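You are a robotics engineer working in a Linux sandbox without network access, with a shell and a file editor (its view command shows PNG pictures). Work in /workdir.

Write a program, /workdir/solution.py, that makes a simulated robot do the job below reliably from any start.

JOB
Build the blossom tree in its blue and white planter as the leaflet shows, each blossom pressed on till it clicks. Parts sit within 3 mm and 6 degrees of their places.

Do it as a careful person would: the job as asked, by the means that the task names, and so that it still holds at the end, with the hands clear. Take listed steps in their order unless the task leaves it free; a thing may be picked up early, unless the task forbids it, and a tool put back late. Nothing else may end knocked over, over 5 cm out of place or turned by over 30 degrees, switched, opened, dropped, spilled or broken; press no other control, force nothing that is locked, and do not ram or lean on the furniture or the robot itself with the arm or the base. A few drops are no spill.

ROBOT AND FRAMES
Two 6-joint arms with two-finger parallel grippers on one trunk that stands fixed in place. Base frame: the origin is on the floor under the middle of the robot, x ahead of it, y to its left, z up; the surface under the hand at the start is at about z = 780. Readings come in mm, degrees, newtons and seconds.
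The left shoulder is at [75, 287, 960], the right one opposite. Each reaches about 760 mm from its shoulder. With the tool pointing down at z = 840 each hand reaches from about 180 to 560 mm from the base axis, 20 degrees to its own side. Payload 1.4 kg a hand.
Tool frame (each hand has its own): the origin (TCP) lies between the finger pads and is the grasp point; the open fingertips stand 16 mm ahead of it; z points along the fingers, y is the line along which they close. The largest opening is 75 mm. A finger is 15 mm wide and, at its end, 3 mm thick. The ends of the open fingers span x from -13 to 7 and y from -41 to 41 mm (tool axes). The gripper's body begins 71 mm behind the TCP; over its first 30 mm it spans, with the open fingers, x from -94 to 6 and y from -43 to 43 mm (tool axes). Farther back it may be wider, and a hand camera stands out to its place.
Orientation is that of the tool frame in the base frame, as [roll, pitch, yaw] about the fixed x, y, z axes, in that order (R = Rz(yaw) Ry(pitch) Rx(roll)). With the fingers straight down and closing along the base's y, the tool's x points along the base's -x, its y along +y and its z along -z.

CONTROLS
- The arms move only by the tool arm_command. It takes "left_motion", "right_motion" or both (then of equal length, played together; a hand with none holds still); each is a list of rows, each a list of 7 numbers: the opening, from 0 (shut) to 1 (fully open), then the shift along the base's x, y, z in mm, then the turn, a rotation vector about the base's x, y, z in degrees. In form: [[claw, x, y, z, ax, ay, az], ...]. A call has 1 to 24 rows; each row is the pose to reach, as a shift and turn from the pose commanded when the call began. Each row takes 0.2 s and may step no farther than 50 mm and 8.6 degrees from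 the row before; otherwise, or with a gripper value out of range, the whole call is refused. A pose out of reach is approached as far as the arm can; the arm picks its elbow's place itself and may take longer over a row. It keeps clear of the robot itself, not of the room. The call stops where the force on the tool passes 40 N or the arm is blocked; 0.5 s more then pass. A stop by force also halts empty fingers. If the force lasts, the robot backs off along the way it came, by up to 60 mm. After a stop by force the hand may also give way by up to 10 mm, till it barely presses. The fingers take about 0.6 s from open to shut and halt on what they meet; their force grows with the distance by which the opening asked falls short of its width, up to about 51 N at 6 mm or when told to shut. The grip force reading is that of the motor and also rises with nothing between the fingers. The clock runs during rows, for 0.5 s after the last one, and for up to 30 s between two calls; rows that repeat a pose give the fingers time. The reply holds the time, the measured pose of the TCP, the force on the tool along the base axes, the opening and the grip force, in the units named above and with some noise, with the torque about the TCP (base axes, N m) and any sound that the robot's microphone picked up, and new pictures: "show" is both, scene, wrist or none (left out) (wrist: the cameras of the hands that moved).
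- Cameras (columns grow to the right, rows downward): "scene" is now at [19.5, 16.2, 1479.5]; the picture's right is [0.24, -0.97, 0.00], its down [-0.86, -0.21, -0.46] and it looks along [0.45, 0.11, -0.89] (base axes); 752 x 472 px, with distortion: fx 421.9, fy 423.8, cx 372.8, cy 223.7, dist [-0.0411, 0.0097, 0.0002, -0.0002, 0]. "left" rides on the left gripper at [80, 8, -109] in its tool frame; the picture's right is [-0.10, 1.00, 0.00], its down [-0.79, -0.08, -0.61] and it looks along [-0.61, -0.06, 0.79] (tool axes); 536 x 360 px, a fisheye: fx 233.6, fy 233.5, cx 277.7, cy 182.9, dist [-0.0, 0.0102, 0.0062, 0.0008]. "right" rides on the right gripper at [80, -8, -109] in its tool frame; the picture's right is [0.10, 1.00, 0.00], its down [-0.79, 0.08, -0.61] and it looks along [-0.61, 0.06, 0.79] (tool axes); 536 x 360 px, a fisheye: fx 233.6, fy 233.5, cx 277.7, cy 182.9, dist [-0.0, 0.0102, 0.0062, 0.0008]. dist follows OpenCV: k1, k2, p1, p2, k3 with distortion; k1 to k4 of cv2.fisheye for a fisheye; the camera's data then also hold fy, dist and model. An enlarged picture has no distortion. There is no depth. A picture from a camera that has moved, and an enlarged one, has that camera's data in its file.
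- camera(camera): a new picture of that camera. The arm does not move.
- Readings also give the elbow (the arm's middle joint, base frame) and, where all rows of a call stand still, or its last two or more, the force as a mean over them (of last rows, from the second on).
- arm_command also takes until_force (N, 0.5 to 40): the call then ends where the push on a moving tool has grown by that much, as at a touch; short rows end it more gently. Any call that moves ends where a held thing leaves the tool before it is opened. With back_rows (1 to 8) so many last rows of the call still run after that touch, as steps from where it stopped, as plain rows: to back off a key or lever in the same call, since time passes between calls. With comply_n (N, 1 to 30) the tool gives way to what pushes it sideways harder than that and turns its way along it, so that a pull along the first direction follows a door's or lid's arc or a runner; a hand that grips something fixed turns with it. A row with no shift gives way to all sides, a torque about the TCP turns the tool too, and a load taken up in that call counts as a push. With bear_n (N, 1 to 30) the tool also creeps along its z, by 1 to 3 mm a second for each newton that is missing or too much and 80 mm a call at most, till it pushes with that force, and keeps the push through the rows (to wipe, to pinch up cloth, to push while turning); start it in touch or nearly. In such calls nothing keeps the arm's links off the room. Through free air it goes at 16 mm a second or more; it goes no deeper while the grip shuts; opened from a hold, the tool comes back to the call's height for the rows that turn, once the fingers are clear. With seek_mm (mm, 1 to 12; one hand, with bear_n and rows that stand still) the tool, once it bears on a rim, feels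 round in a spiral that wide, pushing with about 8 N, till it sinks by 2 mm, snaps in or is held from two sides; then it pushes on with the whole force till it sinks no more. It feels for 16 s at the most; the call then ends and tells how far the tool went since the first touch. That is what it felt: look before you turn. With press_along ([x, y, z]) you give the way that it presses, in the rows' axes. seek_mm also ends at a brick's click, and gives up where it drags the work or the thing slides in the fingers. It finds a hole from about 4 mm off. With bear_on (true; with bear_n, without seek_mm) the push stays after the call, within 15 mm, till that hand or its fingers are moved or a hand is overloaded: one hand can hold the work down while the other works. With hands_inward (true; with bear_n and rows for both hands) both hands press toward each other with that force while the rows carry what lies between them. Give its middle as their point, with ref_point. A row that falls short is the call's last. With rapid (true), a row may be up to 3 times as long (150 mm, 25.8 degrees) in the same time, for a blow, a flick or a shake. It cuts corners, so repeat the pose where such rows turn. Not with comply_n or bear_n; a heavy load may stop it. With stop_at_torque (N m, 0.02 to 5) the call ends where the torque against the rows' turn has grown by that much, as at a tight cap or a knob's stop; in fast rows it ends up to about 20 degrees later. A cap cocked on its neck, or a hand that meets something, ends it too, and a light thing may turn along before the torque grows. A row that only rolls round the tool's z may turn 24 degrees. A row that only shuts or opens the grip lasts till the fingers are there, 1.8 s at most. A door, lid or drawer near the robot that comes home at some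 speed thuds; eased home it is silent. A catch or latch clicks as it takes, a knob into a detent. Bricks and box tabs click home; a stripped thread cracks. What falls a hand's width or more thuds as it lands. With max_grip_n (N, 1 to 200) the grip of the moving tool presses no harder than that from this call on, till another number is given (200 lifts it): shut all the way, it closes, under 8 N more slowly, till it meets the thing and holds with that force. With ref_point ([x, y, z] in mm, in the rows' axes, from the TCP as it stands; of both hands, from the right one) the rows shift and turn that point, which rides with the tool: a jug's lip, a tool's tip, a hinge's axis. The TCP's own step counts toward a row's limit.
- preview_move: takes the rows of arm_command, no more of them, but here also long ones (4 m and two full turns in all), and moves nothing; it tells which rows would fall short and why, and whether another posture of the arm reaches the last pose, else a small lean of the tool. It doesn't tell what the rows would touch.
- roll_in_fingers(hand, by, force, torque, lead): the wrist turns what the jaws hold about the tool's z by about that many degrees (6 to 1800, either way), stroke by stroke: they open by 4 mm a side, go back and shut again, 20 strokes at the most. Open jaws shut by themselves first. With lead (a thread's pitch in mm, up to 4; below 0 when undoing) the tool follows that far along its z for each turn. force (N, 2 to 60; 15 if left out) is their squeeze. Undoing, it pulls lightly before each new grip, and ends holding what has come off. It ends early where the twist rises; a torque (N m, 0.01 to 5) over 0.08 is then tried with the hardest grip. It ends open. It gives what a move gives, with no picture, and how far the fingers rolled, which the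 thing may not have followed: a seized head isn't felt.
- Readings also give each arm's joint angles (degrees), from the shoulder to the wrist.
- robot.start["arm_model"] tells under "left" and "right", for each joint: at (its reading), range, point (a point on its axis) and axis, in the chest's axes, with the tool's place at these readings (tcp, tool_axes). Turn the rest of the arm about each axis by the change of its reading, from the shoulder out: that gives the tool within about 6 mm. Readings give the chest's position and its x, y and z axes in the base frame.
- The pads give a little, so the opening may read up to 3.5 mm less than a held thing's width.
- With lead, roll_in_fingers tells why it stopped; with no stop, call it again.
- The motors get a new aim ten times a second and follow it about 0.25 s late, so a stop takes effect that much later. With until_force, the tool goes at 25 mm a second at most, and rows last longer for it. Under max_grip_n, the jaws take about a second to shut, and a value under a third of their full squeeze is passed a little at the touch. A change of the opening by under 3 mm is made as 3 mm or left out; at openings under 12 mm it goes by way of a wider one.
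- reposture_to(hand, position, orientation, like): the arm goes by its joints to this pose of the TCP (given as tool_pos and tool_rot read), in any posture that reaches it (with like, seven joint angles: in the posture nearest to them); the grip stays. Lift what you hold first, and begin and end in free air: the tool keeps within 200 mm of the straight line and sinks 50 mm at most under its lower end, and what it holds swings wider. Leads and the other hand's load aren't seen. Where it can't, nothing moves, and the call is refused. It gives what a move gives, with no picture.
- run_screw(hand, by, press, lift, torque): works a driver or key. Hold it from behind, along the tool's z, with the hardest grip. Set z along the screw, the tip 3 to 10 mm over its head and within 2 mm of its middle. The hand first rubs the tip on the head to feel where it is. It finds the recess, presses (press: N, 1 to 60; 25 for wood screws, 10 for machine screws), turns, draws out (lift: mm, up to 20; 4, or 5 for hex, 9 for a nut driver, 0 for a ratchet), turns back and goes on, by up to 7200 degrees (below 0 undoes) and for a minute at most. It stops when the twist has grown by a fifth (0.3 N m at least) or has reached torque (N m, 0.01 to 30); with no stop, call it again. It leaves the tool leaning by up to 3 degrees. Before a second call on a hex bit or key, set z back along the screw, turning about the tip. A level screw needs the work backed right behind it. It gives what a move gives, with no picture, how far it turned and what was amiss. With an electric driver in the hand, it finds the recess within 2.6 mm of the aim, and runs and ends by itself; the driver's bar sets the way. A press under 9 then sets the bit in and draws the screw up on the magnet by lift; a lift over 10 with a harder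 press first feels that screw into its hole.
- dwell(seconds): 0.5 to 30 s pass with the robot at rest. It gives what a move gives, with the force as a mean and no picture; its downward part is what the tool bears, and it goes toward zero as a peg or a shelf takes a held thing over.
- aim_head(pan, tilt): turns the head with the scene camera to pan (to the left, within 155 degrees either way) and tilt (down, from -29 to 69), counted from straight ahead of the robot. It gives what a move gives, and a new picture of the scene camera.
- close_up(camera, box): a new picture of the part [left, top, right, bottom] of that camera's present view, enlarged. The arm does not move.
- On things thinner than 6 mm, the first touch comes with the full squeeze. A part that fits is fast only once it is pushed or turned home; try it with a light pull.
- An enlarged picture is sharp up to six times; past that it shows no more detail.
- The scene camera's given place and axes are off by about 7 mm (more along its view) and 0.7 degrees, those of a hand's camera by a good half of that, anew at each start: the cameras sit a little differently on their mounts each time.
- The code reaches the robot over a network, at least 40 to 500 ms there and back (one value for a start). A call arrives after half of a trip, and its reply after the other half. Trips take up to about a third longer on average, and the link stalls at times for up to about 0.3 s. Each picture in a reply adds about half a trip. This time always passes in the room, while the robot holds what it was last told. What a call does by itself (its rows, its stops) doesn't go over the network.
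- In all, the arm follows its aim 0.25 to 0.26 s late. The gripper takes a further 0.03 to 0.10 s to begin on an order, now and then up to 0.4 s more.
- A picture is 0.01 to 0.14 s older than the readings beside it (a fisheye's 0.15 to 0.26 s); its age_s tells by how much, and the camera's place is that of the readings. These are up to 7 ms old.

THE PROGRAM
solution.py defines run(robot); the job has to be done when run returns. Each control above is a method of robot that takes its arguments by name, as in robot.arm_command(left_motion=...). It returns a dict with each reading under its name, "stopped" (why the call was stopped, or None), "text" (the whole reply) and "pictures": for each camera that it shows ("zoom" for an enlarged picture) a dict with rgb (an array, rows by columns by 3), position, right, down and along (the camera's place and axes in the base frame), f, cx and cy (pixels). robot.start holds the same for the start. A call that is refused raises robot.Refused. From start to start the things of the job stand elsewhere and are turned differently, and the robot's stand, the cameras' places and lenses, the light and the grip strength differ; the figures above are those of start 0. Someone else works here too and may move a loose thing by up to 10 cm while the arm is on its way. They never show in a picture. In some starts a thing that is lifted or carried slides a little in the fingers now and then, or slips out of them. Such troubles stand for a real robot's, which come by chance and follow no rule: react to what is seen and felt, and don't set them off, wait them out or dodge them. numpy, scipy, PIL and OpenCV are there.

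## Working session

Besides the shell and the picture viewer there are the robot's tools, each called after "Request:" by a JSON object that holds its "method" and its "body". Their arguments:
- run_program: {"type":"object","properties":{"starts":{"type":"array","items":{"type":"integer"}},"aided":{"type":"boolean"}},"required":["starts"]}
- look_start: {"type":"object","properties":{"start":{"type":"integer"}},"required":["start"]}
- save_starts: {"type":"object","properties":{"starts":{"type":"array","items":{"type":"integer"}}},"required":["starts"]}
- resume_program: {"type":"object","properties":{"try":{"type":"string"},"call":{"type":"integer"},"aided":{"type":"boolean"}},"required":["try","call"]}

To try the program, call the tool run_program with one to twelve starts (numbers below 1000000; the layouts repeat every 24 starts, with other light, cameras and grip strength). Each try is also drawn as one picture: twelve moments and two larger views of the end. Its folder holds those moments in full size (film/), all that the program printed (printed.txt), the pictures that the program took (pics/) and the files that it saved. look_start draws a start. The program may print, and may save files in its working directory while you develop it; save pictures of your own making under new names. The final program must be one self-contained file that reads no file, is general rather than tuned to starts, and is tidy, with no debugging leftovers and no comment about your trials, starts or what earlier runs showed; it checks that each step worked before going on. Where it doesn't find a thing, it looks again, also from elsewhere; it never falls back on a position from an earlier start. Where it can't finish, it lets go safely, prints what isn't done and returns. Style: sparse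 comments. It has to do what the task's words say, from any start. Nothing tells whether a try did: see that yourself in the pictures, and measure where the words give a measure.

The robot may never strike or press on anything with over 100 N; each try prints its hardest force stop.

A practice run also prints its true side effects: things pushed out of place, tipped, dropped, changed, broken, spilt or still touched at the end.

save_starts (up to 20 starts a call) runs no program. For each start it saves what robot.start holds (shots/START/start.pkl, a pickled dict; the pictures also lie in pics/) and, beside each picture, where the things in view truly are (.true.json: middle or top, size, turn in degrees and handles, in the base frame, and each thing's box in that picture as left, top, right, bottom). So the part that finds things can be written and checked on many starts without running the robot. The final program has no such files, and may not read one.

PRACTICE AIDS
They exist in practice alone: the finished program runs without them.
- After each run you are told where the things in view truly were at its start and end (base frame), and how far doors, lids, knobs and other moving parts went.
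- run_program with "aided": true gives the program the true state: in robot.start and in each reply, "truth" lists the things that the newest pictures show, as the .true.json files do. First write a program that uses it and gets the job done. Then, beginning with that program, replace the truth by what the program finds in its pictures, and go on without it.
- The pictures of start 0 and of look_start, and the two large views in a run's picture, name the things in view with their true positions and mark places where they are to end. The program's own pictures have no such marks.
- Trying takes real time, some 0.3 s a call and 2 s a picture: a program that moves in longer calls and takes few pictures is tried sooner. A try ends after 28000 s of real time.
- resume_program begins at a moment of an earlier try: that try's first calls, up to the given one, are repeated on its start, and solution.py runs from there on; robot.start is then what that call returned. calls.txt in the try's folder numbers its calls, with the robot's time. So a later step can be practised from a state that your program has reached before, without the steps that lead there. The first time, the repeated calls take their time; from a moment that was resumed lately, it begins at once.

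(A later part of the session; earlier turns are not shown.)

```bash
cd /workdir/dev; cat src/g_plan.py src/h_find.py
```

```text
# ---------------------------------------------------------------- choosing grips and ways

HOVER = 65.0
GAPE = 16.0
CLUTTER = TABLE + 80


class Grip:
    """A tool pose in a part's frame, the part's width there and how much less good it is than the best."""

    def __init__(self, pose, width, cost):
        self.pose, self.width, self.cost = pose, width, cost


def gripper_points(opening):
    return np.vstack([FINGERS[0].skin + Y * opening / 2, FINGERS[1].skin - Y * opening / 2, PALM.skin])


def grips_across(point, axis, width, spins, tilts, cost=0.0, depth=6.0):
    """Grips whose jaws close square to the axis; at tilt 0 the fingers point against it."""
    axis = unit(vec(*axis))
    grips = []
    for closing in about(axis, spins) @ square_to(axis):
        for pointing in about(closing, tilts) @ -axis:
            pose = frame(np.stack([np.cross(closing, pointing), closing, pointing], 1), point)
            grips.append(Grip(pose @ shift(2, 0, -depth), width, cost))
    return grips


def grips_on_limb(nodes, index, part, spins, tilts, cost=0.0):
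    a, b = np.array(nodes[index]), np.array(nodes[index + 1])
    node = a + part * (b - a)
    return grips_across(node[:3], (b - a)[:3], 2 * node[3], spins, tilts, cost)


@functools.cache
def grips_of(shape):
    """The grips on a part in which the jaws touch nothing else of it."""
    round_about, steep, square = np.arange(0, 360, 15), np.arange(-70, 71, 10), np.r_[-140:-39:10, 40:141:10]
    if shape is PLATE:
        grips = grips_across(STONE + 24 * UP, UP, 26, round_about, steep)
    elif shape is TRUNK:
        grips = [grip for index, part, cost in ((1, 0.6, 0), (2, 0.5, 0), (2, 0.75, 0), (3, 0.6, 0.1), (4, 0.45, 0.3))
                 for grip in grips_on_limb(STEM, index, part, round_about, np.arange(-90, 91, 10), cost)]
        grips += [grip for at in SOCKETS for grip in grips_across(at - 7 * UP, UP, 15.2, [0, 90, 180, 270], steep, 0.6)]
    elif shape is ENVELOPE:
        grips = (grips_across((0, 0, 48), UP, 5, [90, 270], steep, depth=9)
                 + grips_across((0, 0, 49), UP, 28, [0, 180], np.arange(-70, 71, 5), 0.1, depth=9))
    elif shape is BLOSSOM:
        grips = grips_across((0, 0, 15.5), UP, 31, np.arange(0, 360, 36), np.arange(-60, 61, 5), depth=8)
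    else:
        nodes = LONG_LIMB if shape is LONG else SHORT_LIMB
        places = ((0, 0.4, 0.1), (1, 0.5, 0.4), (1, 0.9, 0.5)) if shape is LONG else ((0, 0.7, 0.1), (1, 0.2, 0.3))
        grips = grips_across((0, 0, 9), UP, 14.5, round_about, steep, depth=10)
        grips += [grip for index, part, cost in places for grip in grips_on_limb(nodes, index, part, round_about, square, cost)]
    way_in = np.array([backed(np.eye(4), distance) for distance in (0, 10, 20, 35)])
    return [g for g in grips if shape.distance(apply(g.pose, gripper_points(g.width + 6)), 5) > 1
            and shape.distance(apply(g.pose @ way_in, gripper_points(g.width + GAPE)).reshape(-1, 3), 5) > 3]


def pinches(branch, pin):
    """Grips, in the branch's frame, with one jaw on a blossom and the other under the twig that bears it."""
    grips = []
    for R in (spin(np.arange(0, 360, 15))[:, None, None, :3, :3] @ about(X, [-12, 0, 12])[:, None]
              @ about(X, 90) @ about(UP, [0, 180])).reshape(-1, 3, 3):
        lean = np.degrees(np.arcsin(abs(R[2, 2])))
        for under in (10, 12, 14, 17, 20):
            pose, width = frame(R, pin + (22 - under) / 2 * UP) @ shift(2, 0, -10), 22 + under
            if branch.distance(apply(pose, gripper_points(width + 2)), 1) > 0:
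                grips.append(Grip(pose, width, (under - 10) / 10 + lean / 30))
                break
    return grips


def strain(hand, poses):
    """How awkward it is to hold the tool at these poses; inf where it cannot be done."""
    q = hand.posture(poses)
    room = hand.arm.room(q)
    sight = np.degrees(np.arcsin(rotate(poses[..., :3, :3], unit(hand.camera.nominal[:3, 3]))[..., 2]))
    cost = ramp(room, 20, 3) + ramp(sight, 30, 0) + ramp(sight, 32, 100) + ((q[..., 4] - 90) / 70) ** 2 + (q[..., 5] / 200) ** 2
    return np.where(room > 3, cost, np.inf)


def backed(pose, distance):
    return pose @ shift(0, 0, -distance)


class Plan:
    def __init__(self, hand, grip, opening, target):
        self.hand, self.grip, self.opening, self.target = hand, grip, opening, target


class Planner:
    def __init__(self, rig):
        self.rig = rig

    def swept(self, hand, q, opening, load=None):
        """Points of the gripper, and of its load (shape, pose in the hand), at each posture."""
        points = gripper_points(opening)
        if load:
            points = np.vstack([points, apply(load[1], load[0].skin)])
        return apply(hand.reached(q), points)

    def clearance(self, hand, q, points, obstacles, far):
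        links = hand.arm.links(q)
        limbs = [apply(links[:, i + 1], body.shape.skin).reshape(-1, 3) for i, body in enumerate(hand.limbs)]
        points = np.vstack([points.reshape(-1, 3)] + limbs)
        for body in obstacles:
            near = points[norm(points - body.middle) < body.shape.radius + max(far, 0)]
            far = body.shape.distance(apply(inv(body.pose), near), far)
        return far

    def crowding(self, hand, pose, lift, opening, obstacles):
        """How tight it is for the gripper to come to the pose and to rise from it; inf where it would touch."""
        q = hand.posture(np.array([pose, backed(pose, 15), backed(pose, 35), moved(pose, lift * UP)]))
        points = self.swept(hand, q, opening)
        fingers, palm = points[..., :-len(PALM.skin), 2].min(), points[..., -len(PALM.skin):, 2].min()
        if fingers < TABLE + 1.5 or palm < TABLE + 18:
            return np.inf
        free = self.clearance(hand, q, points, obstacles, 14)
        return np.inf if free < 2 else 1.5 * ramp(free, 14, 2) ** 2 + 0.4 * ramp(palm, CLUTTER, TABLE + 18)

    def choose(self, part, targets, depth, hands=None):
        """The best hand and grip that take the part from where it is to one of the target poses, or None."""
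        grips, options = grips_of(part.shape), []
        poses = np.array([g.pose for g in grips])
        lift = depth + 25

        def effort(hand, at):
            return 0.5 * strain(hand, at) + 0.4 * strain(hand, moved(at, lift * UP)) + 0.1 * strain(hand, backed(at, 45))

        for hand in hands or self.rig.hands:
            cost = effort(hand, part.pose @ poses) + [g.cost for g in grips]
            usable = np.nonzero(np.isfinite(cost))[0]
            if len(usable):
                cost = cost[usable] + effort(hand, targets[:, None] @ poses[usable])
                options += [(cost[t, g], hand, grips[usable[g]], t) for t, g in np.argwhere(np.isfinite(cost))]
        others = [thing for thing in self.rig.things if thing is not part]
        best, plan, taking = np.inf, None, {}
        for cost, hand, grip, t in sorted(options, key=lambda option: option[0])[:3000]:
            if cost >= best:
                break
            opening = grip.width + GAPE
            if (hand, grip) not in taking:
                taking[hand, grip] = self.crowding(hand, part.pose @ grip.pose, lift, opening, others)
            cost += taking[hand, grip]
            if cost < best:
                cost += self.crowding(hand, targets[t] @ grip.pose, lift, grip.width + 12, others)
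            if cost < best:
                best, plan = cost, Plan(hand, grip, opening, t)
        if plan:
            plan.cost = best
        return plan

    def pinch(self, branch, pin):
        """The best hand and grip to squeeze a blossom onto this pin, or None."""
        options = [(grip.cost + strain(hand, branch.pose @ grip.pose) + 0.1 * strain(hand, backed(branch.pose @ grip.pose, HOVER)), hand, grip)
                   for grip in pinches(branch.shape, pin) for hand in self.rig.hands]
        best, plan = np.inf, None
        for cost, hand, grip in sorted(options, key=lambda option: option[0]):
            if cost < best:
                cost += self.crowding(hand, branch.pose @ grip.pose, 0, grip.width + GAPE, self.rig.things)
            if cost < best:
                best, plan = cost, Plan(hand, grip, grip.width + GAPE, None)
        if plan:
            plan.cost = best
        return plan

    def route(self, hand, goal):
        """Postures that lead to the goal, clear of the known things and above the unknown ones."""
        if not np.isfinite(goal).all():
            raise Trouble(f'the {hand.side} arm cannot reach that far')
        held = hand.held
        load = held and (held.shape, held.local)
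        obstacles = [t for t in self.rig.things if t is not held]
        obstacles += [body for other in self.rig.hands if other is not hand for body in other.bodies]
        opening = max(hand.width, hand.opening)
        ends = np.array([hand.q, goal])
        places = hand.reached(ends)[:, :3, 3]
        tight = [self.clearance(hand, q[None], self.swept(hand, q[None], opening, load), obstacles, 25) for q in ends]
        chance = np.random.default_rng(0)

        def clear(a, b):
            q = np.linspace(a, b, int(np.abs(b - a).max() / 2.5) + 2)[1:]
            away = norm(hand.reached(q)[:, None, :3, 3] - places)
            need = np.minimum((0.6 * np.array(tight) + 0.1 * away).min(1), 20)
            points = self.swept(hand, q, opening, load)
            if (points[..., 2].min(1) < np.minimum(CLUTTER, TABLE + away.min(1) * 0.8)).any():
                return False
            return all(self.clearance(hand, q[i:i + 3], points[i:i + 3], obstacles, 20) >= need[i:i + 3].min()
                       for i in range(0, len(q), 3))

        for attempt in range(150):
            rise = np.minimum(chance.uniform(0.5, 1.5, (2, 1)) * 2 * attempt, 35) * vec(0, -1, 0.2, 0.4, 0, 0)
            vias = ends + rise + chance.normal(0, min(attempt / 3, 15), (2, 6)) * (attempt > 8)
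            way = [hand.q, *vias[:2 * (attempt > 0)], goal]
            if (attempt == 0 or hand.arm.room(vias).min() > 0) and all(map(clear, way, way[1:])):
                return way[1:]
        raise Trouble(f'there is no free way for the {hand.side} arm')


# ---------------------------------------------------------------- finding things

GOOD = 0.62
LOOKOUTS = [(10, 60), (40, 57), (-25, 57), (5, 69)]
ON_RACK = {TRUNK: (-20, 55), ENVELOPE: (100, 55), LONG: (-30, -45), SHORT: (35, -45)}
BLOB_AREA = {PLANTER: (1200, 14000), PLATE: (1500, 16000), TRUNK: (500, 7000), ENVELOPE: (200, 2200),
             LONG: (150, 2200), SHORT: (150, 2000), BLOSSOM: (90, 3000)}


@functools.cache
def ways_to_lie(shape):
    """Poses in which the part rests on a level at z = 0, other than upright."""
    if shape is PLANTER:
        return []
    if shape is BLOSSOM:
        turns = [about(Y, -55), about(Y, 180)]
    else:
        i = np.arange(1500) + 0.5
        down = about(UP, 137.5 * i) @ X * np.sqrt(1 - (1 - i / 750) ** 2)[:, None] + (1 - i / 750)[:, None] * UP
        height = ((shape.points - shape.skin.mean(0)) @ down.T).max(0)
        lowest = height <= np.where(down @ down.T > 0.9, height, np.inf).min(1)
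        down = down[lowest & (down[:, 2] > -0.9) & (height < 2.5 * height.min() + 8)]
        turns = [about(unit(np.cross(d, -UP)), np.degrees(np.arccos(-d[2]))) for d in down]
    return [frame(R, (0, 0, -(shape.points @ R[2]).min())) for R in turns]


def cover(view, bodies):
    mask = np.zeros(view.rgb.shape[:2], np.uint8)
    for body in bodies:
        local = apply(inv(view.pose) @ body.pose, body.shape.points)
        for piece in np.split(local, body.shape.first[1:-1]):
            if piece[:, 2].min() > 15:
                cv2.fillConvexPoly(mask, cv2.convexHull(view.pixels(piece).round().astype(np.int32)), 1)
    return cv2.dilate(mask, np.ones((5, 5), np.uint8)) > 0


def best_fit(view, thing, pose, scene, reach, maps):
    """Slides the thing on its level, up to reach mm from the pose, to where it suits the picture best."""
    trial = Body(pose, shape=thing.shape)
    middle = trial.middle
    miss, score = find_shift(view, [trial], scene, reach * view.scale(middle), maps)
    return score, moved(pose, view.on_level(view.project(middle) + miss, middle[2]) - middle)


class Finder:
    def __init__(self, rig):
        self.rig, self.belief = rig, rig.belief

    def spots(self, view, thing):
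        """Rays' points on the work area with the thing's colour that no known thing explains."""
        shape, rig = thing.shape, self.rig
        colour = shape.colours[0]
        known = [t for t in rig.scene if t is not thing and (t.shape.colours[0] in (colour, 'white', 'black') or not t.name)]
        mask = ((likeness(view.rgb, colour) > 0.4) & ~cover(view, known)).astype(np.uint8)
        count, labels = cv2.connectedComponents(cv2.dilate(mask, np.ones((3, 3), np.uint8)))
        found = []
        for label in range(1, count):
            uv = np.argwhere((labels == label) & (mask > 0))[:, ::-1]
            point = view.on_level(uv.mean(0), TABLE + (70 if shape is TRUNK else 20))
            area, (least, most) = len(uv) / view.scale(point) ** 2, BLOB_AREA[shape]
            if least < area < most and 130 < point[0] < 720 and abs(point[1]) < 620:
                found.append(point)
        return found

    def guesses(self, view, thing, point, rests, step):
        """Scores and poses of the thing near the point, best first."""
        shape, maps, found = thing.shape, {}, []
        scene = [body for hand in self.rig.hands for body in hand.bodies]
        for rest in rests:
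            round_about = shape is BLOSSOM and abs(rest[2, 2]) > 0.9
            for yaw in np.arange(0, 72 if round_about else 360, step):
                pose = spin(yaw) @ rest
                middle = apply(pose, shape.middle)
                pose = moved(pose, view.on_level(view.project(point), middle[2]) - middle)
                found.append(best_fit(view, thing, pose, scene, 12 + 0.4 * shape.radius, maps))
        return sorted(found, key=lambda item: -item[0])

    def settle(self, thing, pose):
        """Puts the thing into the belief afresh, resting at about this pose."""
        upright = tilt_of(pose) < 1
        height = 0.3 if upright and thing.shape in (PLANTER, PLATE) else 4
        lean = 0.3 if upright and thing.shape in (PLANTER, PLATE, BLOSSOM) else 2 if upright else 10
        thing.parent, thing.local = None, pose
        self.belief.add(thing, [12, 12, height, lean, lean, 8])

    def identify(self, view, thing, point, rests):
        saved, trials = self.belief.save(), []
        guesses = self.guesses(view, thing, point, rests, 12)
        for pose in [pose for score, pose in guesses[:4] if score > max(0.2, 0.8 * guesses[0][0])]:
            self.settle(thing, pose)
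            support = self.belief.fit([view], [thing], self.rig.scene).get(thing, 0)
            if support >= GOOD:
                trials.append((support + find_shift(view, [thing], self.rig.scene, 1)[1], self.belief.save()))
            self.belief.restore(saved)
        if trials:
            self.belief.restore(max(trials, key=lambda trial: trial[0])[1])
        return bool(trials)

    def turn_planter(self, view, planter):
        """The rim looks the same both ways round; the dark hole and slot tell which end is which."""
        marks = np.vstack([HOLE + box((-3, -3, 0), (3, 3, 0)), SLOT + box((-9, -1, 0), (9, 1, 0))]) + SOIL * UP
        light = [view.sample(view.project(apply(planter.pose @ spin(a), marks))[None])[0, :8].mean() for a in (0, 180)]
        if light[1] < light[0]:
            self.settle(planter, planter.pose @ spin(180))
            self.belief.fit([view], [planter], self.rig.scene)
        return min(light) < 0.9 * max(light)

    def locate(self, thing, camera, whole):
        """Looks for a thing in a camera's whole picture, enlarging each likely spot."""
        rig, shape = self.rig, thing.shape
        if thing.slot is None:
            self.belief.add(thing, [1] * 6)
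        level = TABLE + (RACK_TOP if shape in ON_RACK else BOARD_TOP / 2 if shape is BLOSSOM else 0)
        rests = [shift(0, 0, level)] + [moved(rest, (TABLE + 2) * UP) for rest in ways_to_lie(shape)]
        spots = [(self.guesses(whole, thing, point, rests, 24)[0][0], point) for point in self.spots(whole, thing)]
        if thing in rig.things:
            spots = [(score - norm(point - thing.middle) / 600, point) for score, point in spots]
        for _, point in sorted(spots, key=lambda spot: -spot[0])[:4]:
            view = rig.zoom(camera, point, 1.2 * shape.radius + 25)
            if view and self.identify(view, thing, point, rests) and (shape is not PLANTER or self.turn_planter(view, thing)):
                if thing not in rig.things:
                    rig.things.append(thing)
                return True
        return False

    def locate_stand(self, view):
        """The leaflet's stand, from the outline of its sheet."""
        stand, maps = Body(shape=STAND, name='leaflet'), {}
        poses = [frame(about(UP, yaw), (x, y, TABLE)) for yaw in (-97, -90, -83)
                 for x in range(280, 581, 60) for y in range(-660, -399, 65)]
        score, pose = max((best_fit(view, stand, pose, self.rig.scene, 50, maps) for pose in poses), key=lambda f: f[0])
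        score, stand.local = best_fit(view, stand, pose, self.rig.scene, 15, maps)
        if score > 0.25:
            self.rig.things.append(stand)
        return score
```

```bash
cd /workdir/dev; cat src/i_job.py src/z_dev.py; cat x2.py x3.py x5.py dv2.py feas.py mk2.sh ov.py ed.py
```

```text
# ---------------------------------------------------------------- the job

class Seat:
    """A place on a base part, and how deep the part that goes there is sunk into it."""

    def __init__(self, base, at, depth, mouth):
        self.base, self.local, self.depth, self.mouth = base, frame(p=at), depth, vec(0, 0, mouth)

    @property
    def pose(self):
        return self.base.pose @ self.local


class Job:
    def __init__(self, robot):
        self.rig = Rig(robot)
        self.belief, self.planner, self.finder = self.rig.belief, Planner(self.rig), Finder(self.rig)

    def survey(self):
        rig, finder = self.rig, self.finder
        for hand in rig.hands:
            rig.swing(hand, hand.q - (0, 14, 0, 0, 0, 0), PARK)
            rig.look([hand.camera], hand.pose[:3, 3], 65, hand.fingers)
        say('stand', finder.locate_stand(rig.aim_head(-40, 52)))
        whole = rig.aim_head(*LOOKOUTS[0])
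        self.planter, self.plate, self.trunk, self.envelope, self.long, self.short = (
            Body(shape=shape, name=name) for shape, name in (
                (PLANTER, 'planter'), (PLATE, 'moss plate'), (TRUNK, 'tree trunk'), (ENVELOPE, 'lucky envelope'),
                (LONG, 'long branch'), (SHORT, 'short branch')))
        self.blossoms = [Body(shape=BLOSSOM, name='blossom') for _ in range(6)]
        for thing in [self.planter, self.plate, self.trunk] + self.blossoms:
            say('found', thing.name, finder.locate(thing, rig.head, whole))
        rack = frame(about(UP, yaw_of(self.trunk.pose)), self.trunk.pose[:3, 3]) @ shift(20, -55, -RACK_TOP)
        rig.things.append(Body(rack, shape=RACK, name='rack'))
        racked = [self.envelope, self.long, self.short]
        for thing in racked:
            finder.settle(thing, rack @ shift(*ON_RACK[thing.shape], RACK_TOP))
            rig.things.append(thing)
        rig.look([rig.head], apply(rack, (10, 0, 60)), 140, racked + [self.trunk])

    def travel(self, hand, q):
        self.rig.swing(hand, *self.planner.route(hand, q))

    def watch(self, hand, point, radius, *needed):
        """Looks at what lies around the point, also with the head where the arm leaves it a view."""
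        rig = self.rig
        things = [t for t in rig.things if t.slot and norm(t.middle - point) < 1.5 * radius + t.shape.radius]
        spots = np.vstack([apply(t.pose, t.shape.skin[::8]) for t in things])
        spots = spots[norm(spots - point) < 45]
        cameras = [hand.camera] + [rig.head] * int(len(spots) and rig.head.lens.hidden(spots, hand.bodies).mean() < 0.6)
        views = [view for view in (rig.zoom(camera, point, radius) for camera in cameras) if view]
        for thing in things:
            self.belief.loosen(thing, [0.1] * 6 if thing.parent else [0.1, 0.1, 0.02, 0.02, 0.02, 0.1])
        saved, best = self.belief.save(), None
        for spread in (0, 1.5, 4):
            self.belief.restore(saved)
            for thing in needed:
                self.jolt(thing, spread)
            support = self.belief.fit(views, things + ([] if hand.held else hand.fingers), rig.scene)
            least = min([support.get(thing, 0) for thing in needed], default=1)
            if best is None or least > best[0] + 0.05:
                best = least, self.belief.save()
            if least > 0.85:
                break
        self.belief.restore(best[1])
        return best[0] >= GOOD

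    def jolt(self, thing, spread):
        """Allows for the thing having been moved by about the spread, as far as its seat lets it."""
        if thing.parent is None:
            self.belief.loosen(thing, spread * vec(1, 1, 0.2, 0.2, 0.2, 1), np.eye(3))
        elif isinstance(thing.parent, Tool):
            self.belief.loosen(thing, spread * vec(0.7, 0.7, 0.7, 2, 2, 2))
        else:
            self.belief.loosen(thing, min(spread, 2) * vec(0.3, 0.3, 0.4, 1, 1, 1))

    def take(self, part, plan, lift):
        rig, hand = self.rig, plan.hand

        def grasp(distance=0):
            return backed(part.pose @ plan.grip.pose, distance)

        def come(distance):
            rig.approach(hand, grasp(distance), grasp()[:3, 3], -15 * grasp()[:3, 2])
            return apply(inv(grasp(distance)), hand.pose[:3, 3])

        hand.opening = plan.opening
        self.travel(hand, hand.posture(grasp(HOVER)))
        if not self.watch(hand, part.middle, part.shape.radius + 50, part):
            return False
        come(24)
        if not self.watch(hand, part.middle, part.shape.radius + 30, part):
            return False
        for attempt in range(6):
            miss = come(0)
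            say('grasp err', miss)
            if norm(miss * (1, 1, 0.6)) < 1.3 + 0.2 * attempt:
                break
        rig.jaws(hand, 0, max_grip_n=30)
        say('width', hand.width, plan.grip.width)
        self.belief.attach(part, hand.tool)
        self.jolt(part, 1.5)
        hand.held = part
        self.watch(hand, part.middle, part.shape.radius + 25, part)
        rig.slide(hand, moved(hand.pose, lift * UP), pace=6, free=False)
        say('lifted', hand.force, hand.width)
        self.jolt(part, 1)
        self.watch(hand, part.middle, part.shape.radius + 25, part)
        return True

    def put(self, hand, seat, yaw):
        rig, part = self.rig, hand.held

        def above(height):
            return moved(seat.pose @ spin(yaw), height * seat.pose[:3, 2]) @ inv(part.local)

        def tip():
            return apply(part.pose, seat.mouth - seat.depth * UP)

        def miss():
            return apply(inv(seat.pose), tip()) - seat.mouth

        def arc():
            """The tip's way for a degree of the shoulder."""
            return hand.arm.twists(hand.q, tip())[:3, 1]

        def landing():
            way = seat.pose[:3, :3].T @ arc()
            return (miss() - way * miss()[2] / way[2])[:2]

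        def look():
            return self.watch(hand, (part.middle + seat.pose[:3, 3]) / 2, max(part.shape.radius + 25, 60), part, seat.base)

        self.travel(hand, hand.posture(above(seat.depth + 22)))
        self.jolt(part, 0.4)
        look()
        for attempt in range(8):
            for turn_no in range(14):
                rig.approach(hand, moved(above(seat.depth), arc() * 4.5 / arc()[2]), tip(), 15 * UP)
                a = landing()
                fine = norm(a) < (1 if part.shape is BLOSSOM else 0.45) + 0.03 * turn_no and 1.5 < miss()[2] < 8
                if fine or turn_no == 0:
                    look()
                say('hover', a, landing(), miss()[2].round(1), hand.tool.errors[6:] if fine or turn_no == 0 else '')
                if fine and norm(landing()) < (1.2 if part.shape is BLOSSOM else 0.6) + 0.03 * turn_no:
                    break
            rig.follow(hand, np.linspace(hand.q, hand.q + np.eye(6)[1] * (miss()[2] + 6) / -arc()[2], 6)[1:], free=False)
            say('PECK', miss(), hand.force)
            self.jolt(part, 0.4), self.jolt(seat.base, 0.5)
            look()
            say('seen', miss(), gap(part.pose, seat.pose @ spin(yaw))[3:])
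            if miss()[2] < -2 or part.shape is BLOSSOM:
                break
            rig.follow(hand, np.linspace(hand.q, hand.q - np.eye(6)[1] * 9 / -arc()[2], 4)[1:], free=False)
            self.jolt(part, 0.4), self.jolt(seat.base, 0.5)
        if part.shape is BLOSSOM:
            rig.push(hand, tip(), -2.5 * UP)
            say('press', miss(), hand.force)
            rig.relax(hand)
            self.forces = []
        else:
            rig.slide(hand, above(-1), pace=3, free=False)
        say('down', gap(part.pose, seat.pose @ spin(yaw)), hand.force)
        for force in self.forces:
            self.jolt(part, 0.5), self.jolt(seat.base, 0.7)
            look()
            say('seen', gap(part.pose, seat.pose @ spin(yaw)))
            if gap(part.pose, seat.pose)[2] < 1:
                break
            rig.push(hand, tip(), -force * UP)
            say('press', force, gap(part.pose, seat.pose @ spin(yaw)), hand.force)
            rig.relax(hand)
        self.belief.attach(part, seat.base)
        hand.held = None
        rig.jaws(hand, hand.width + 14)
        rig.slide(hand, backed(hand.pose, 45))
        self.jolt(part, 1.5), self.jolt(seat.base, 1.5)
        self.watch(hand, part.middle, part.shape.radius + 60, part, seat.base)
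        say('left', part.local[:3, 3] - seat.local[:3, 3], turn_of(part.local[:3, :3]))

    def squeeze(self, part, seat):
        rig = self.rig
        plan = self.planner.pinch(seat.base, seat.local[:3, 3])
        hand = plan.hand
        say('PINCH', hand.side, plan.cost, plan.grip.width, plan.grip.pose[:3, 2], plan.grip.pose[:3, 0])
        for other in rig.hands:
            if other is not hand:
                self.park(other)

        def grasp(distance=0):
            return backed(seat.base.pose @ plan.grip.pose, distance)

        def come(distance):
            rig.approach(hand, grasp(distance), grasp()[:3, 3], -15 * grasp()[:3, 2])
            return apply(inv(grasp(distance)), hand.pose[:3, 3])

        hand.opening = plan.opening
        self.travel(hand, hand.posture(grasp(HOVER)))
        self.watch(hand, part.middle, 80, part, seat.base)
        come(30)
        self.watch(hand, part.middle, 60, part, seat.base)
        for attempt in range(6):
            miss = come(0)
            say('pinch err', miss)
            if norm(miss * (1, 1, 0.6)) < 1.3 + 0.2 * attempt:
                break
        self.watch(hand, part.middle, 45, part, seat.base)
        rig.heard = ''
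        for force in (10, 18, 30):
            rig.jaws(hand, 0, max_grip_n=force)
            say('squeezed', force, hand.width, hand.force, rig.heard)
            rig.glance(hand.camera)
            if 'snap' in rig.heard:
                break
        rig.jaws(hand, plan.opening)
        rig.slide(hand, backed(hand.pose, 45))
        self.jolt(part, 1), self.jolt(seat.base, 1)
        self.watch(hand, part.middle, 70, part, seat.base)
        say('left', part.local[:3, 3] - seat.local[:3, 3], turn_of(part.local[:3, :3]))

    def park(self, hand):
        if np.abs(hand.q - PARK).max() > 5:
            self.travel(hand, PARK)

    def search(self, thing):
        rig = self.rig
        for hand in rig.hands:
            if np.abs(hand.q - PARK).max() > 5 and self.finder.locate(thing, hand.camera, rig.glance(hand.camera)):
                return
        for hand in rig.hands:
            self.park(hand)
        for lookout in LOOKOUTS:
            if self.finder.locate(thing, rig.head, rig.aim_head(*lookout)):
                return
        raise Trouble(f'the {thing.name} is nowhere to be seen')

    def fit_part(self, part, seat, lift=0):
        yaws = np.arange(0, 360, 12) if part.shape is BLOSSOM else np.zeros(1)
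        while True:
            plan = self.planner.choose(part, seat.pose @ spin(yaws), seat.depth)
            say('PLAN', part.name, plan.hand.side, plan.cost, plan.grip.width, plan.grip.pose[:3, 3], plan.grip.pose[:3, 2])
            for hand in self.rig.hands:
                if hand is not plan.hand:
                    self.park(hand)
            if self.take(part, plan, lift + 25):
                break
            self.search(part)
        mark(self, plan, seat)
        self.put(plan.hand, seat, yaws[plan.target])


# ---- development only
import pickle, os, time
from PIL import Image
np.set_printoptions(precision=2, suppress=True, linewidth=200)
DOWN = np.diag([-1., 1, -1])
class Dev:
    n = 0; log = []; pics = {}; robot = None; looks = 0; truth = {}; t = 0; out = None
def say(*a):
    if Dev.out is None: Dev.out = open('dev.txt', 'w')
    print(f'[{Dev.n}]', *a, file=Dev.out, flush=True)
import io, glob, json
G = globals()
def freeze(obj, path, robot=None):
    named = {id(v): k for k, v in G.items() if isinstance(v, (Shape, type)) and not k.startswith('_') and getattr(v, '__module__', __name__) == __name__}
    named.update({id(f): i for i, f in enumerate(FINGERS)})
    class P(pickle.Pickler):
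        def persistent_id(self, o):
            if id(o) in named: return ('g', named[id(o)])
            if o is Dev.robot and o is not None: return ('robot',)
            if isinstance(o, np.ndarray) and o.ndim == 3 and o.dtype == np.float32 and o.size > 1e5: return ('pic', Dev.pics.get(float(o[::37, ::41].sum(dtype=np.float64))), o.shape)
    with open(path, 'wb') as f: P(f).dump(obj)
def thaw(path, robot=None):
    files = sorted(glob.glob(os.path.dirname(path) + '/pics/*.png'))
    seen = {}
    class U(pickle.Unpickler):
        def persistent_load(self, k):
            if k[0] == 'g': return FINGERS[k[1]] if isinstance(k[1], int) else G[k[1]]
            if k[0] == 'robot': return robot
            if robot is None and k[1] is not None:
                for f in files[max(0, k[1] - 3):k[1] + 4] + files[::-1]:
                    a = np.array(Image.open(f).convert('RGB')).astype(np.float32)
                    if float(a[::37, ::41].sum(dtype=np.float64)) == keys[k[1]]: return a
            return np.zeros(k[2], np.float32)
    keys = {v: k for k, v in pickle.load(open(os.path.dirname(path) + '/pics.pkl', 'rb')).items()}
    return U(open(path, 'rb')).load()
def note_pictures(r):
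    for p in (r.get('pictures') or {}).values():
        Dev.pics.setdefault(float(np.asarray(p['rgb'], np.float32)[::37, ::41].sum(dtype=np.float64)), len(Dev.pics))
        pickle.dump(Dev.pics, open('pics.pkl', 'wb'))
_init = Rig.__init__
def init(self, robot):
    Dev.robot = robot; note_pictures(robot.start); Dev.truth = robot.start.get('truth'); _init(self, robot)
Rig.__init__ = init
def draw(view, things, scene, gamma=.8):
    im = np.ascontiguousarray((255 * (view.rgb / 255) ** gamma).astype(np.uint8))
    for t in things:
        e = Edges(view, t, scene, 1.5)
        if not e.count: continue
        m, w = e.match(.7)
        for p, ww in zip(e.uv, w):
            cv2.circle(im, tuple((p * 16).round().astype(int)), 14, (0, 255, 255) if ww > .15 else (255, 0, 255), -1, cv2.LINE_AA, 4)
    return im
_call, _fit, _follow = Rig.call, Belief.fit, Rig.follow
def call(self, name, **kw):
    r = _call(self, name, **kw); Dev.n += 1; note_pictures(r)
    if r.get('truth'):
        Dev.truth = r['truth']
    Dev.log.append(dict(n=Dev.n, call=name, kw=kw, **{k: v for k, v in r.items() if k != 'pictures'}))
    for l in r['text'].split('\n'):
        if any(w in l.lower() for w in ('heard', 'out of reach')): say('HEARD', l)
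    if r['stopped']: say('STOP', r['stopped'])
    return r
def fit(self, views, things, scene):
    before = {t: t.local for t in things}; t0 = time.process_time()
    freeze((self, views, things, scene), f'F{Dev.looks+1:03d}.pk')
    r = _fit(self, views, things, scene); Dev.looks += 1
    say(f'look{Dev.looks} {time.process_time()-t0:.1f}s', ' '.join(f'{t.name}:{s:.2f}' + ('' if t.slot is None else '(%.1f,%.1f)' % tuple(norm(gap(t.local, before[t]).reshape(2, 3)))) for t, s in r.items()))
    for i, v in enumerate(views):
        im = draw(v, things, scene); cv2.putText(im, f'{Dev.looks} c{Dev.n}', (3, 16), 0, .6, (255, 0, 255), 2)
        Image.fromarray(im).save(f'L{Dev.looks:03d}_{i}.jpg', quality=88)
    return r
def follow(self, hand, path, free=True):
    q0 = hand.q; _follow(self, hand, path, free)
    Dev.log[-1]['move'] = (hand.side, q0, path[-1], hand.q, hand.aim, hand.sense, hand.bias, hand.held and hand.held.name)
Rig.call, Belief.fit, Rig.follow = call, fit, follow
def dump(): pickle.dump(Dev.log, open('log.pkl', 'wb'))
NAMES = {'planter': PLANTER, 'moss plate': PLATE, 'tree trunk': TRUNK, 'lucky envelope': ENVELOPE, 'long branch': LONG, 'short branch': SHORT, 'blossom': BLOSSOM, 'branch rack': RACK, 'blossom tree leaflet': STAND}
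def compare(rig, only=None):
    T = Dev.truth['things'] if isinstance(Dev.truth, dict) else Dev.truth or []
    o = []
    for b in only or rig.things:
        c = [t for t in T if NAMES.get(t['name']) is b.shape]
        if not c: continue
        t = min(c, key=lambda t: norm(b.middle - t['centre'])); dy = wrap(yaw_of(b.pose) - t['yaw'])
        if b.shape is BLOSSOM: dy = (dy + 36) % 72 - 36
        o.append('%s(%.0f,%.0f,%.0f|%.0f,%.0f/%d)' % (b.name[:5], *(b.middle - t['centre']), dy, tilt_of(b.pose), t['tilt']))
    return ' '.join(o)
def from_truth(rig):
    out = {}
    for t in Dev.truth['things'] if isinstance(Dev.truth, dict) else Dev.truth:
        s = NAMES.get(t['name'])
        if s is None: continue
        T = frame(about(UP, t['yaw']), t['centre']) @ frame(p=-s.middle)
        b = Body(T, None, s, t['name']); rig.things.append(b); out.setdefault(t['name'], []).append(b)
        if s in (RACK, STAND): continue
        flat = s in (PLANTER, PLATE, BLOSSOM)
        if flat: b.local[2, 3] = 788 if 785 < T[2, 3] < 792 else 780
        rig.belief.add(b, [8, 8, .3, .3, .3, 3] if flat else [8, 8, 1, 2, 2, 3])
    return out
def mark(job, *more):
    freeze((job, more), f'C{Dev.n:03d}.pk'); say('CHECKPOINT', Dev.n)
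def run(robot):
    try: main(robot)
    finally: dump()
def main(robot):
    job = Job(robot); rig = job.rig
    for h in rig.hands:
        rig.swing(h, PARK); rig.anchor(h); say('anchored', h.q - h.aim, Dev.log[-1]['t'])
        rig.look([h.camera], h.pose[:3, 3], 65, h.fingers)
    v = rig.aim_head(10, 60); T = from_truth(rig)
    P, M, K, E, LB, SB = [T[n][0] for n in ('planter', 'moss plate', 'tree trunk', 'lucky envelope', 'long branch', 'short branch')]; B = T['blossom']
    live = [t for t in rig.things if t.slot]
    rig.look([rig.head], (P.middle + M.middle) / 2, 130, live)
    rig.look([rig.head], np.mean([b.middle for b in B], 0), 130, live)
    rig.look([rig.head], np.mean([b.middle for b in (K, E, LB, SB)], 0), 130, live)
    job.forces = [3, 6, 10]
    job.fit_part(M, Seat(P, SOIL * UP, RIM - SOIL, RIM - SOIL)); mark(job, T)
    job.forces = [3, 6, 10]
    job.fit_part(K, Seat(P, HOLE + (SOIL + MOSS) * UP, TRUNK_PEG, 0), TRUNK_PEG); mark(job, T)
    job.fit_part(E, Seat(P, SLOT + (SOIL + MOSS - 16) * UP, 16, 16), 30); mark(job, T)
    job.fit_part(LB, Seat(K, SOCKETS[0], BRANCH_PEG, 0), BRANCH_PEG); mark(job, T)
    job.fit_part(SB, Seat(K, SOCKETS[1], BRANCH_PEG, 0), BRANCH_PEG); mark(job, T)
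def run(robot):
    try:
        job = Job(robot); job.survey(); print(len(job.rig.things), compare(job.rig)); freeze(job, 'C.pk')
    finally: dump()
def main(robot):
    Dev.robot = robot; Dev.n = 234
    job, (T,) = thaw('/workdir/runs/024_start1/C234.pk', robot); job.T = T; rig = job.rig
    P, M, K, E, LB, SB = [T[n][0] for n in ('planter', 'moss plate', 'tree trunk', 'lucky envelope', 'long branch', 'short branch')]; B = list(T['blossom'])
    for base, at in ((LB, LONG_PINS[1]), (LB, LONG_PINS[0])):
        seat = Seat(base, at, PIN, PIN); tg = seat.pose @ spin(np.arange(0, 360, 12))
        c, i = min((p.cost, i) for i, b in enumerate(B) if (p := job.planner.choose(b, tg, 8)))
        b = B.pop(i); job.fit_part(b, seat, 5); mark(job, T); job.squeeze(b, seat); mark(job, T)
import glob,json,pickle,os,sys,time
from PIL import Image
HERE='/workdir/dev/'
for _f in sorted(glob.glob(HERE+'src/[a-z]_*.py')):
    if not os.path.basename(_f)[0] in os.environ.get('SKIP',''): exec(compile(open(_f).read(),_f,'exec'))
np.set_printoptions(precision=2,suppress=True,linewidth=170)
def shot(s): return pickle.load(open(f'/workdir/shots/{s}/start.pkl','rb'))

def rundir(n): return sorted(glob.glob(f'/workdir/runs/{n:03d}_*'))[0]
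def look_of(run,n): return thaw(f'{rundir(run)}/F{n:03d}.pk')
def log_of(run): return pickle.load(open(rundir(run)+'/log.pkl','rb'))
def sheet(ims,cols,scale=1):
    if scale!=1: ims=[cv2.resize(i,None,fx=scale,fy=scale,interpolation=cv2.INTER_AREA) for i in ims]
    h=max(i.shape[0] for i in ims);w=max(i.shape[1] for i in ims)
    ims=[np.pad(i,((0,h-i.shape[0]),(0,w-i.shape[1]),(0,0))) for i in ims]
    while len(ims)%cols: ims.append(ims[0]*0)
    Image.fromarray(np.vstack([np.hstack(ims[i:i+cols]) for i in range(0,len(ims),cols)])).save(HERE+'m.png')
Belief.fit=_fit
Dev.out=sys.stdout
def true_of(s):
    th={}
    for c in ['scene','left','right']:
        for t in json.load(open(f'/workdir/shots/{s}/pics/000_{c}.true.json'))['things']: th[t['name'],tuple(t['centre'])]=t
    return list(th.values())
def wire(im,v,b,col=(255,0,255)):
    for a,c in zip(b.shape.first,b.shape.first[1:]):
        P=apply(b.pose,b.shape.points[a:c]); 
        for i,j in {tuple(sorted((s[k],s[k-1]))) for s in ConvexHull(P).simplices for k in range(3)}:
            cv2.polylines(im,[v.project(np.linspace(P[i],P[j],12)).astype(np.int32)],False,col,1)
    return im
def pic_of(f):
    c=json.load(open(f[:-4]+'.json')); c['rgb']=np.array(Image.open(f).convert('RGB')); return c
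from dv2 import *
class FakeRobot:
    def __init__(s,st): s.start=st
def world(s):
    os.chdir('/tmp'); st=shot(s); job=Job(FakeRobot(st)); rig=job.rig
    Dev.truth=[t for t in true_of(s) if t['name'] not in('branch rack','lucky envelope','long branch','short branch')]
    T=from_truth(rig); K=T['tree trunk'][0]; K.local[2,3]=818
    rack=frame(about(UP,yaw_of(K.pose)),K.pose[:3,3])@shift(20,-55,-RACK_TOP); rig.things.append(Body(rack,shape=RACK,name='rack'))
    for n,sh in(('lucky envelope',ENVELOPE),('long branch',LONG),('short branch',SHORT)):
        b=Body(rack@shift(*ON_RACK[sh],RACK_TOP),None,sh,n); rig.things.append(b); T[n]=[b]
    for h in rig.hands:
        h.q=PARK.copy(); h.belief.drive(h.tool,h.q)
        for body, link in zip(h.limbs, h.arm.links(h.q)[1:]): body.local = link
    return job,T
def describe(p,part,target):
    if p is None: return 'NONE'
    g=p.grip.pose; a=part.pose@g; b=target@g
    return '%s c%.1f w%.0f z%.0f t%.0f'%(p.hand.side[0],p.cost,p.grip.width,g[2,3],180-tilt_of(g))
if __name__=='__main__':
  for s in map(int,sys.argv[1:]) if sys.argv[1:] else range(24):
    job,T=world(s); P,M,K,E,LB,SB=[T[n][0] for n in('planter','moss plate','tree trunk','lucky envelope','long branch','short branch')]
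    steps=[(M,Seat(P,SOIL*UP,6,6)),(K,Seat(P,HOLE+54*UP,28,0)),(E,Seat(P,SLOT+38*UP,16,16)),(LB,Seat(K,SOCKETS[0],14,0)),(SB,Seat(K,SOCKETS[1],14,0))]
    o=[];t0=time.time()
    for part,seat in steps:
        p=job.planner.choose(part,seat.pose[None],seat.depth); o.append(describe(p,part,seat.pose).ljust(22)); part.local=seat.pose
    pins=[(K,p) for p in TRUNK_PINS]+[(LB,p) for p in LONG_PINS]+[(SB,p) for p in SHORT_PINS]; pins.sort(key=lambda p:(lambda a:a[2]-a[0])(apply(p[0].pose,p[1]))); B=list(T['blossom']); ob=''
    for base,at in pins:
        tg=base.pose@frame(p=at)@spin(np.arange(0,360,12))
        ps=[(p.cost,i,p) for i,b in enumerate(B) if (p:=job.planner.choose(b,tg,8))]
        if not ps: ob+=' NONE' if B else ' -'; continue
        c,i,p=min(ps); ob+=' %s%.1f/%.0f'%(p.hand.side[0],c,180-tilt_of(p.grip.pose)); B.pop(i).local=tg[p.target]
        if base is not K: p=job.planner.pinch(base,at); ob+='[%s]'%('NO' if p is None else '%s%.1f'%(p.hand.side[0],p.cost))
    print('%2d'%s,'|'.join(o),ob,'%.0fs'%(time.time()-t0),flush=True)
#!/bin/bash
# mk2.sh [experiment.py] : dev build ; mk2.sh final : clean build
cd /workdir/dev
if [ "$1" = final ]; then cat src/[a-y]_*.py > ../solution.py; else cat src/[a-z]_*.py $1 > ../solution.py; fi
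python3 -m py_compile ../solution.py
import sys,glob,numpy as np,cv2
from PIL import Image
run=sorted(glob.glob(f'/workdir/runs/{int(sys.argv[1]):03d}_*'))[0]; cols=int(sys.argv[2]); sc=float(sys.argv[3])
fs=[]
for a in sys.argv[4:]:
    if a[0]=='p': fs+=sorted(glob.glob(f'{run}/pics/{int(a[1:]):03d}_*.png'))
    elif a[0]=='f': fs+=[sorted(glob.glob(f'{run}/film/*'))[int(a[1:])]]
    else:
        n,*i=a.split('_'); fs+=sorted(glob.glob(f'{run}/L{int(n):03d}_{i[0] if i else "*"}.jpg'))
ims=[np.array(Image.open(f).convert('RGB')) for f in fs]
if os:=__import__('os').environ.get('SQ'): ims=[i[:,(i.shape[1]-min(536,i.shape[1]))//2:][:,:536] for i in ims]
ims=[cv2.resize(i,None,fx=sc,fy=sc,interpolation=cv2.INTER_AREA) for i in ims]
h=max(i.shape[0] for i in ims);w=max(i.shape[1] for i in ims)
ims=[np.pad(i,((0,h-i.shape[0]),(0,w-i.shape[1]),(0,0))) for i in ims]
while len(ims)%cols: ims.append(ims[0]*0)
Image.fromarray(np.vstack([np.hstack(ims[i:i+cols]) for i in range(0,len(ims),cols)])).save('/workdir/dev/m.png')
def sub(f,a,b):
    f='/workdir/dev/src/'+f if '/' not in f else f
    s=open(f).read(); assert s.count(a)==1,(f,s.count(a),a); open(f,'w').write(s.replace(a,b))
def between(f,a,b,new):
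    f='/workdir/dev/src/'+f if '/' not in f else f
    s=open(f).read(); i=s.index(a); j=s.index(b,i+1) if b else len(s); open(f,'w').write(s[:i]+new+s[j:])
```

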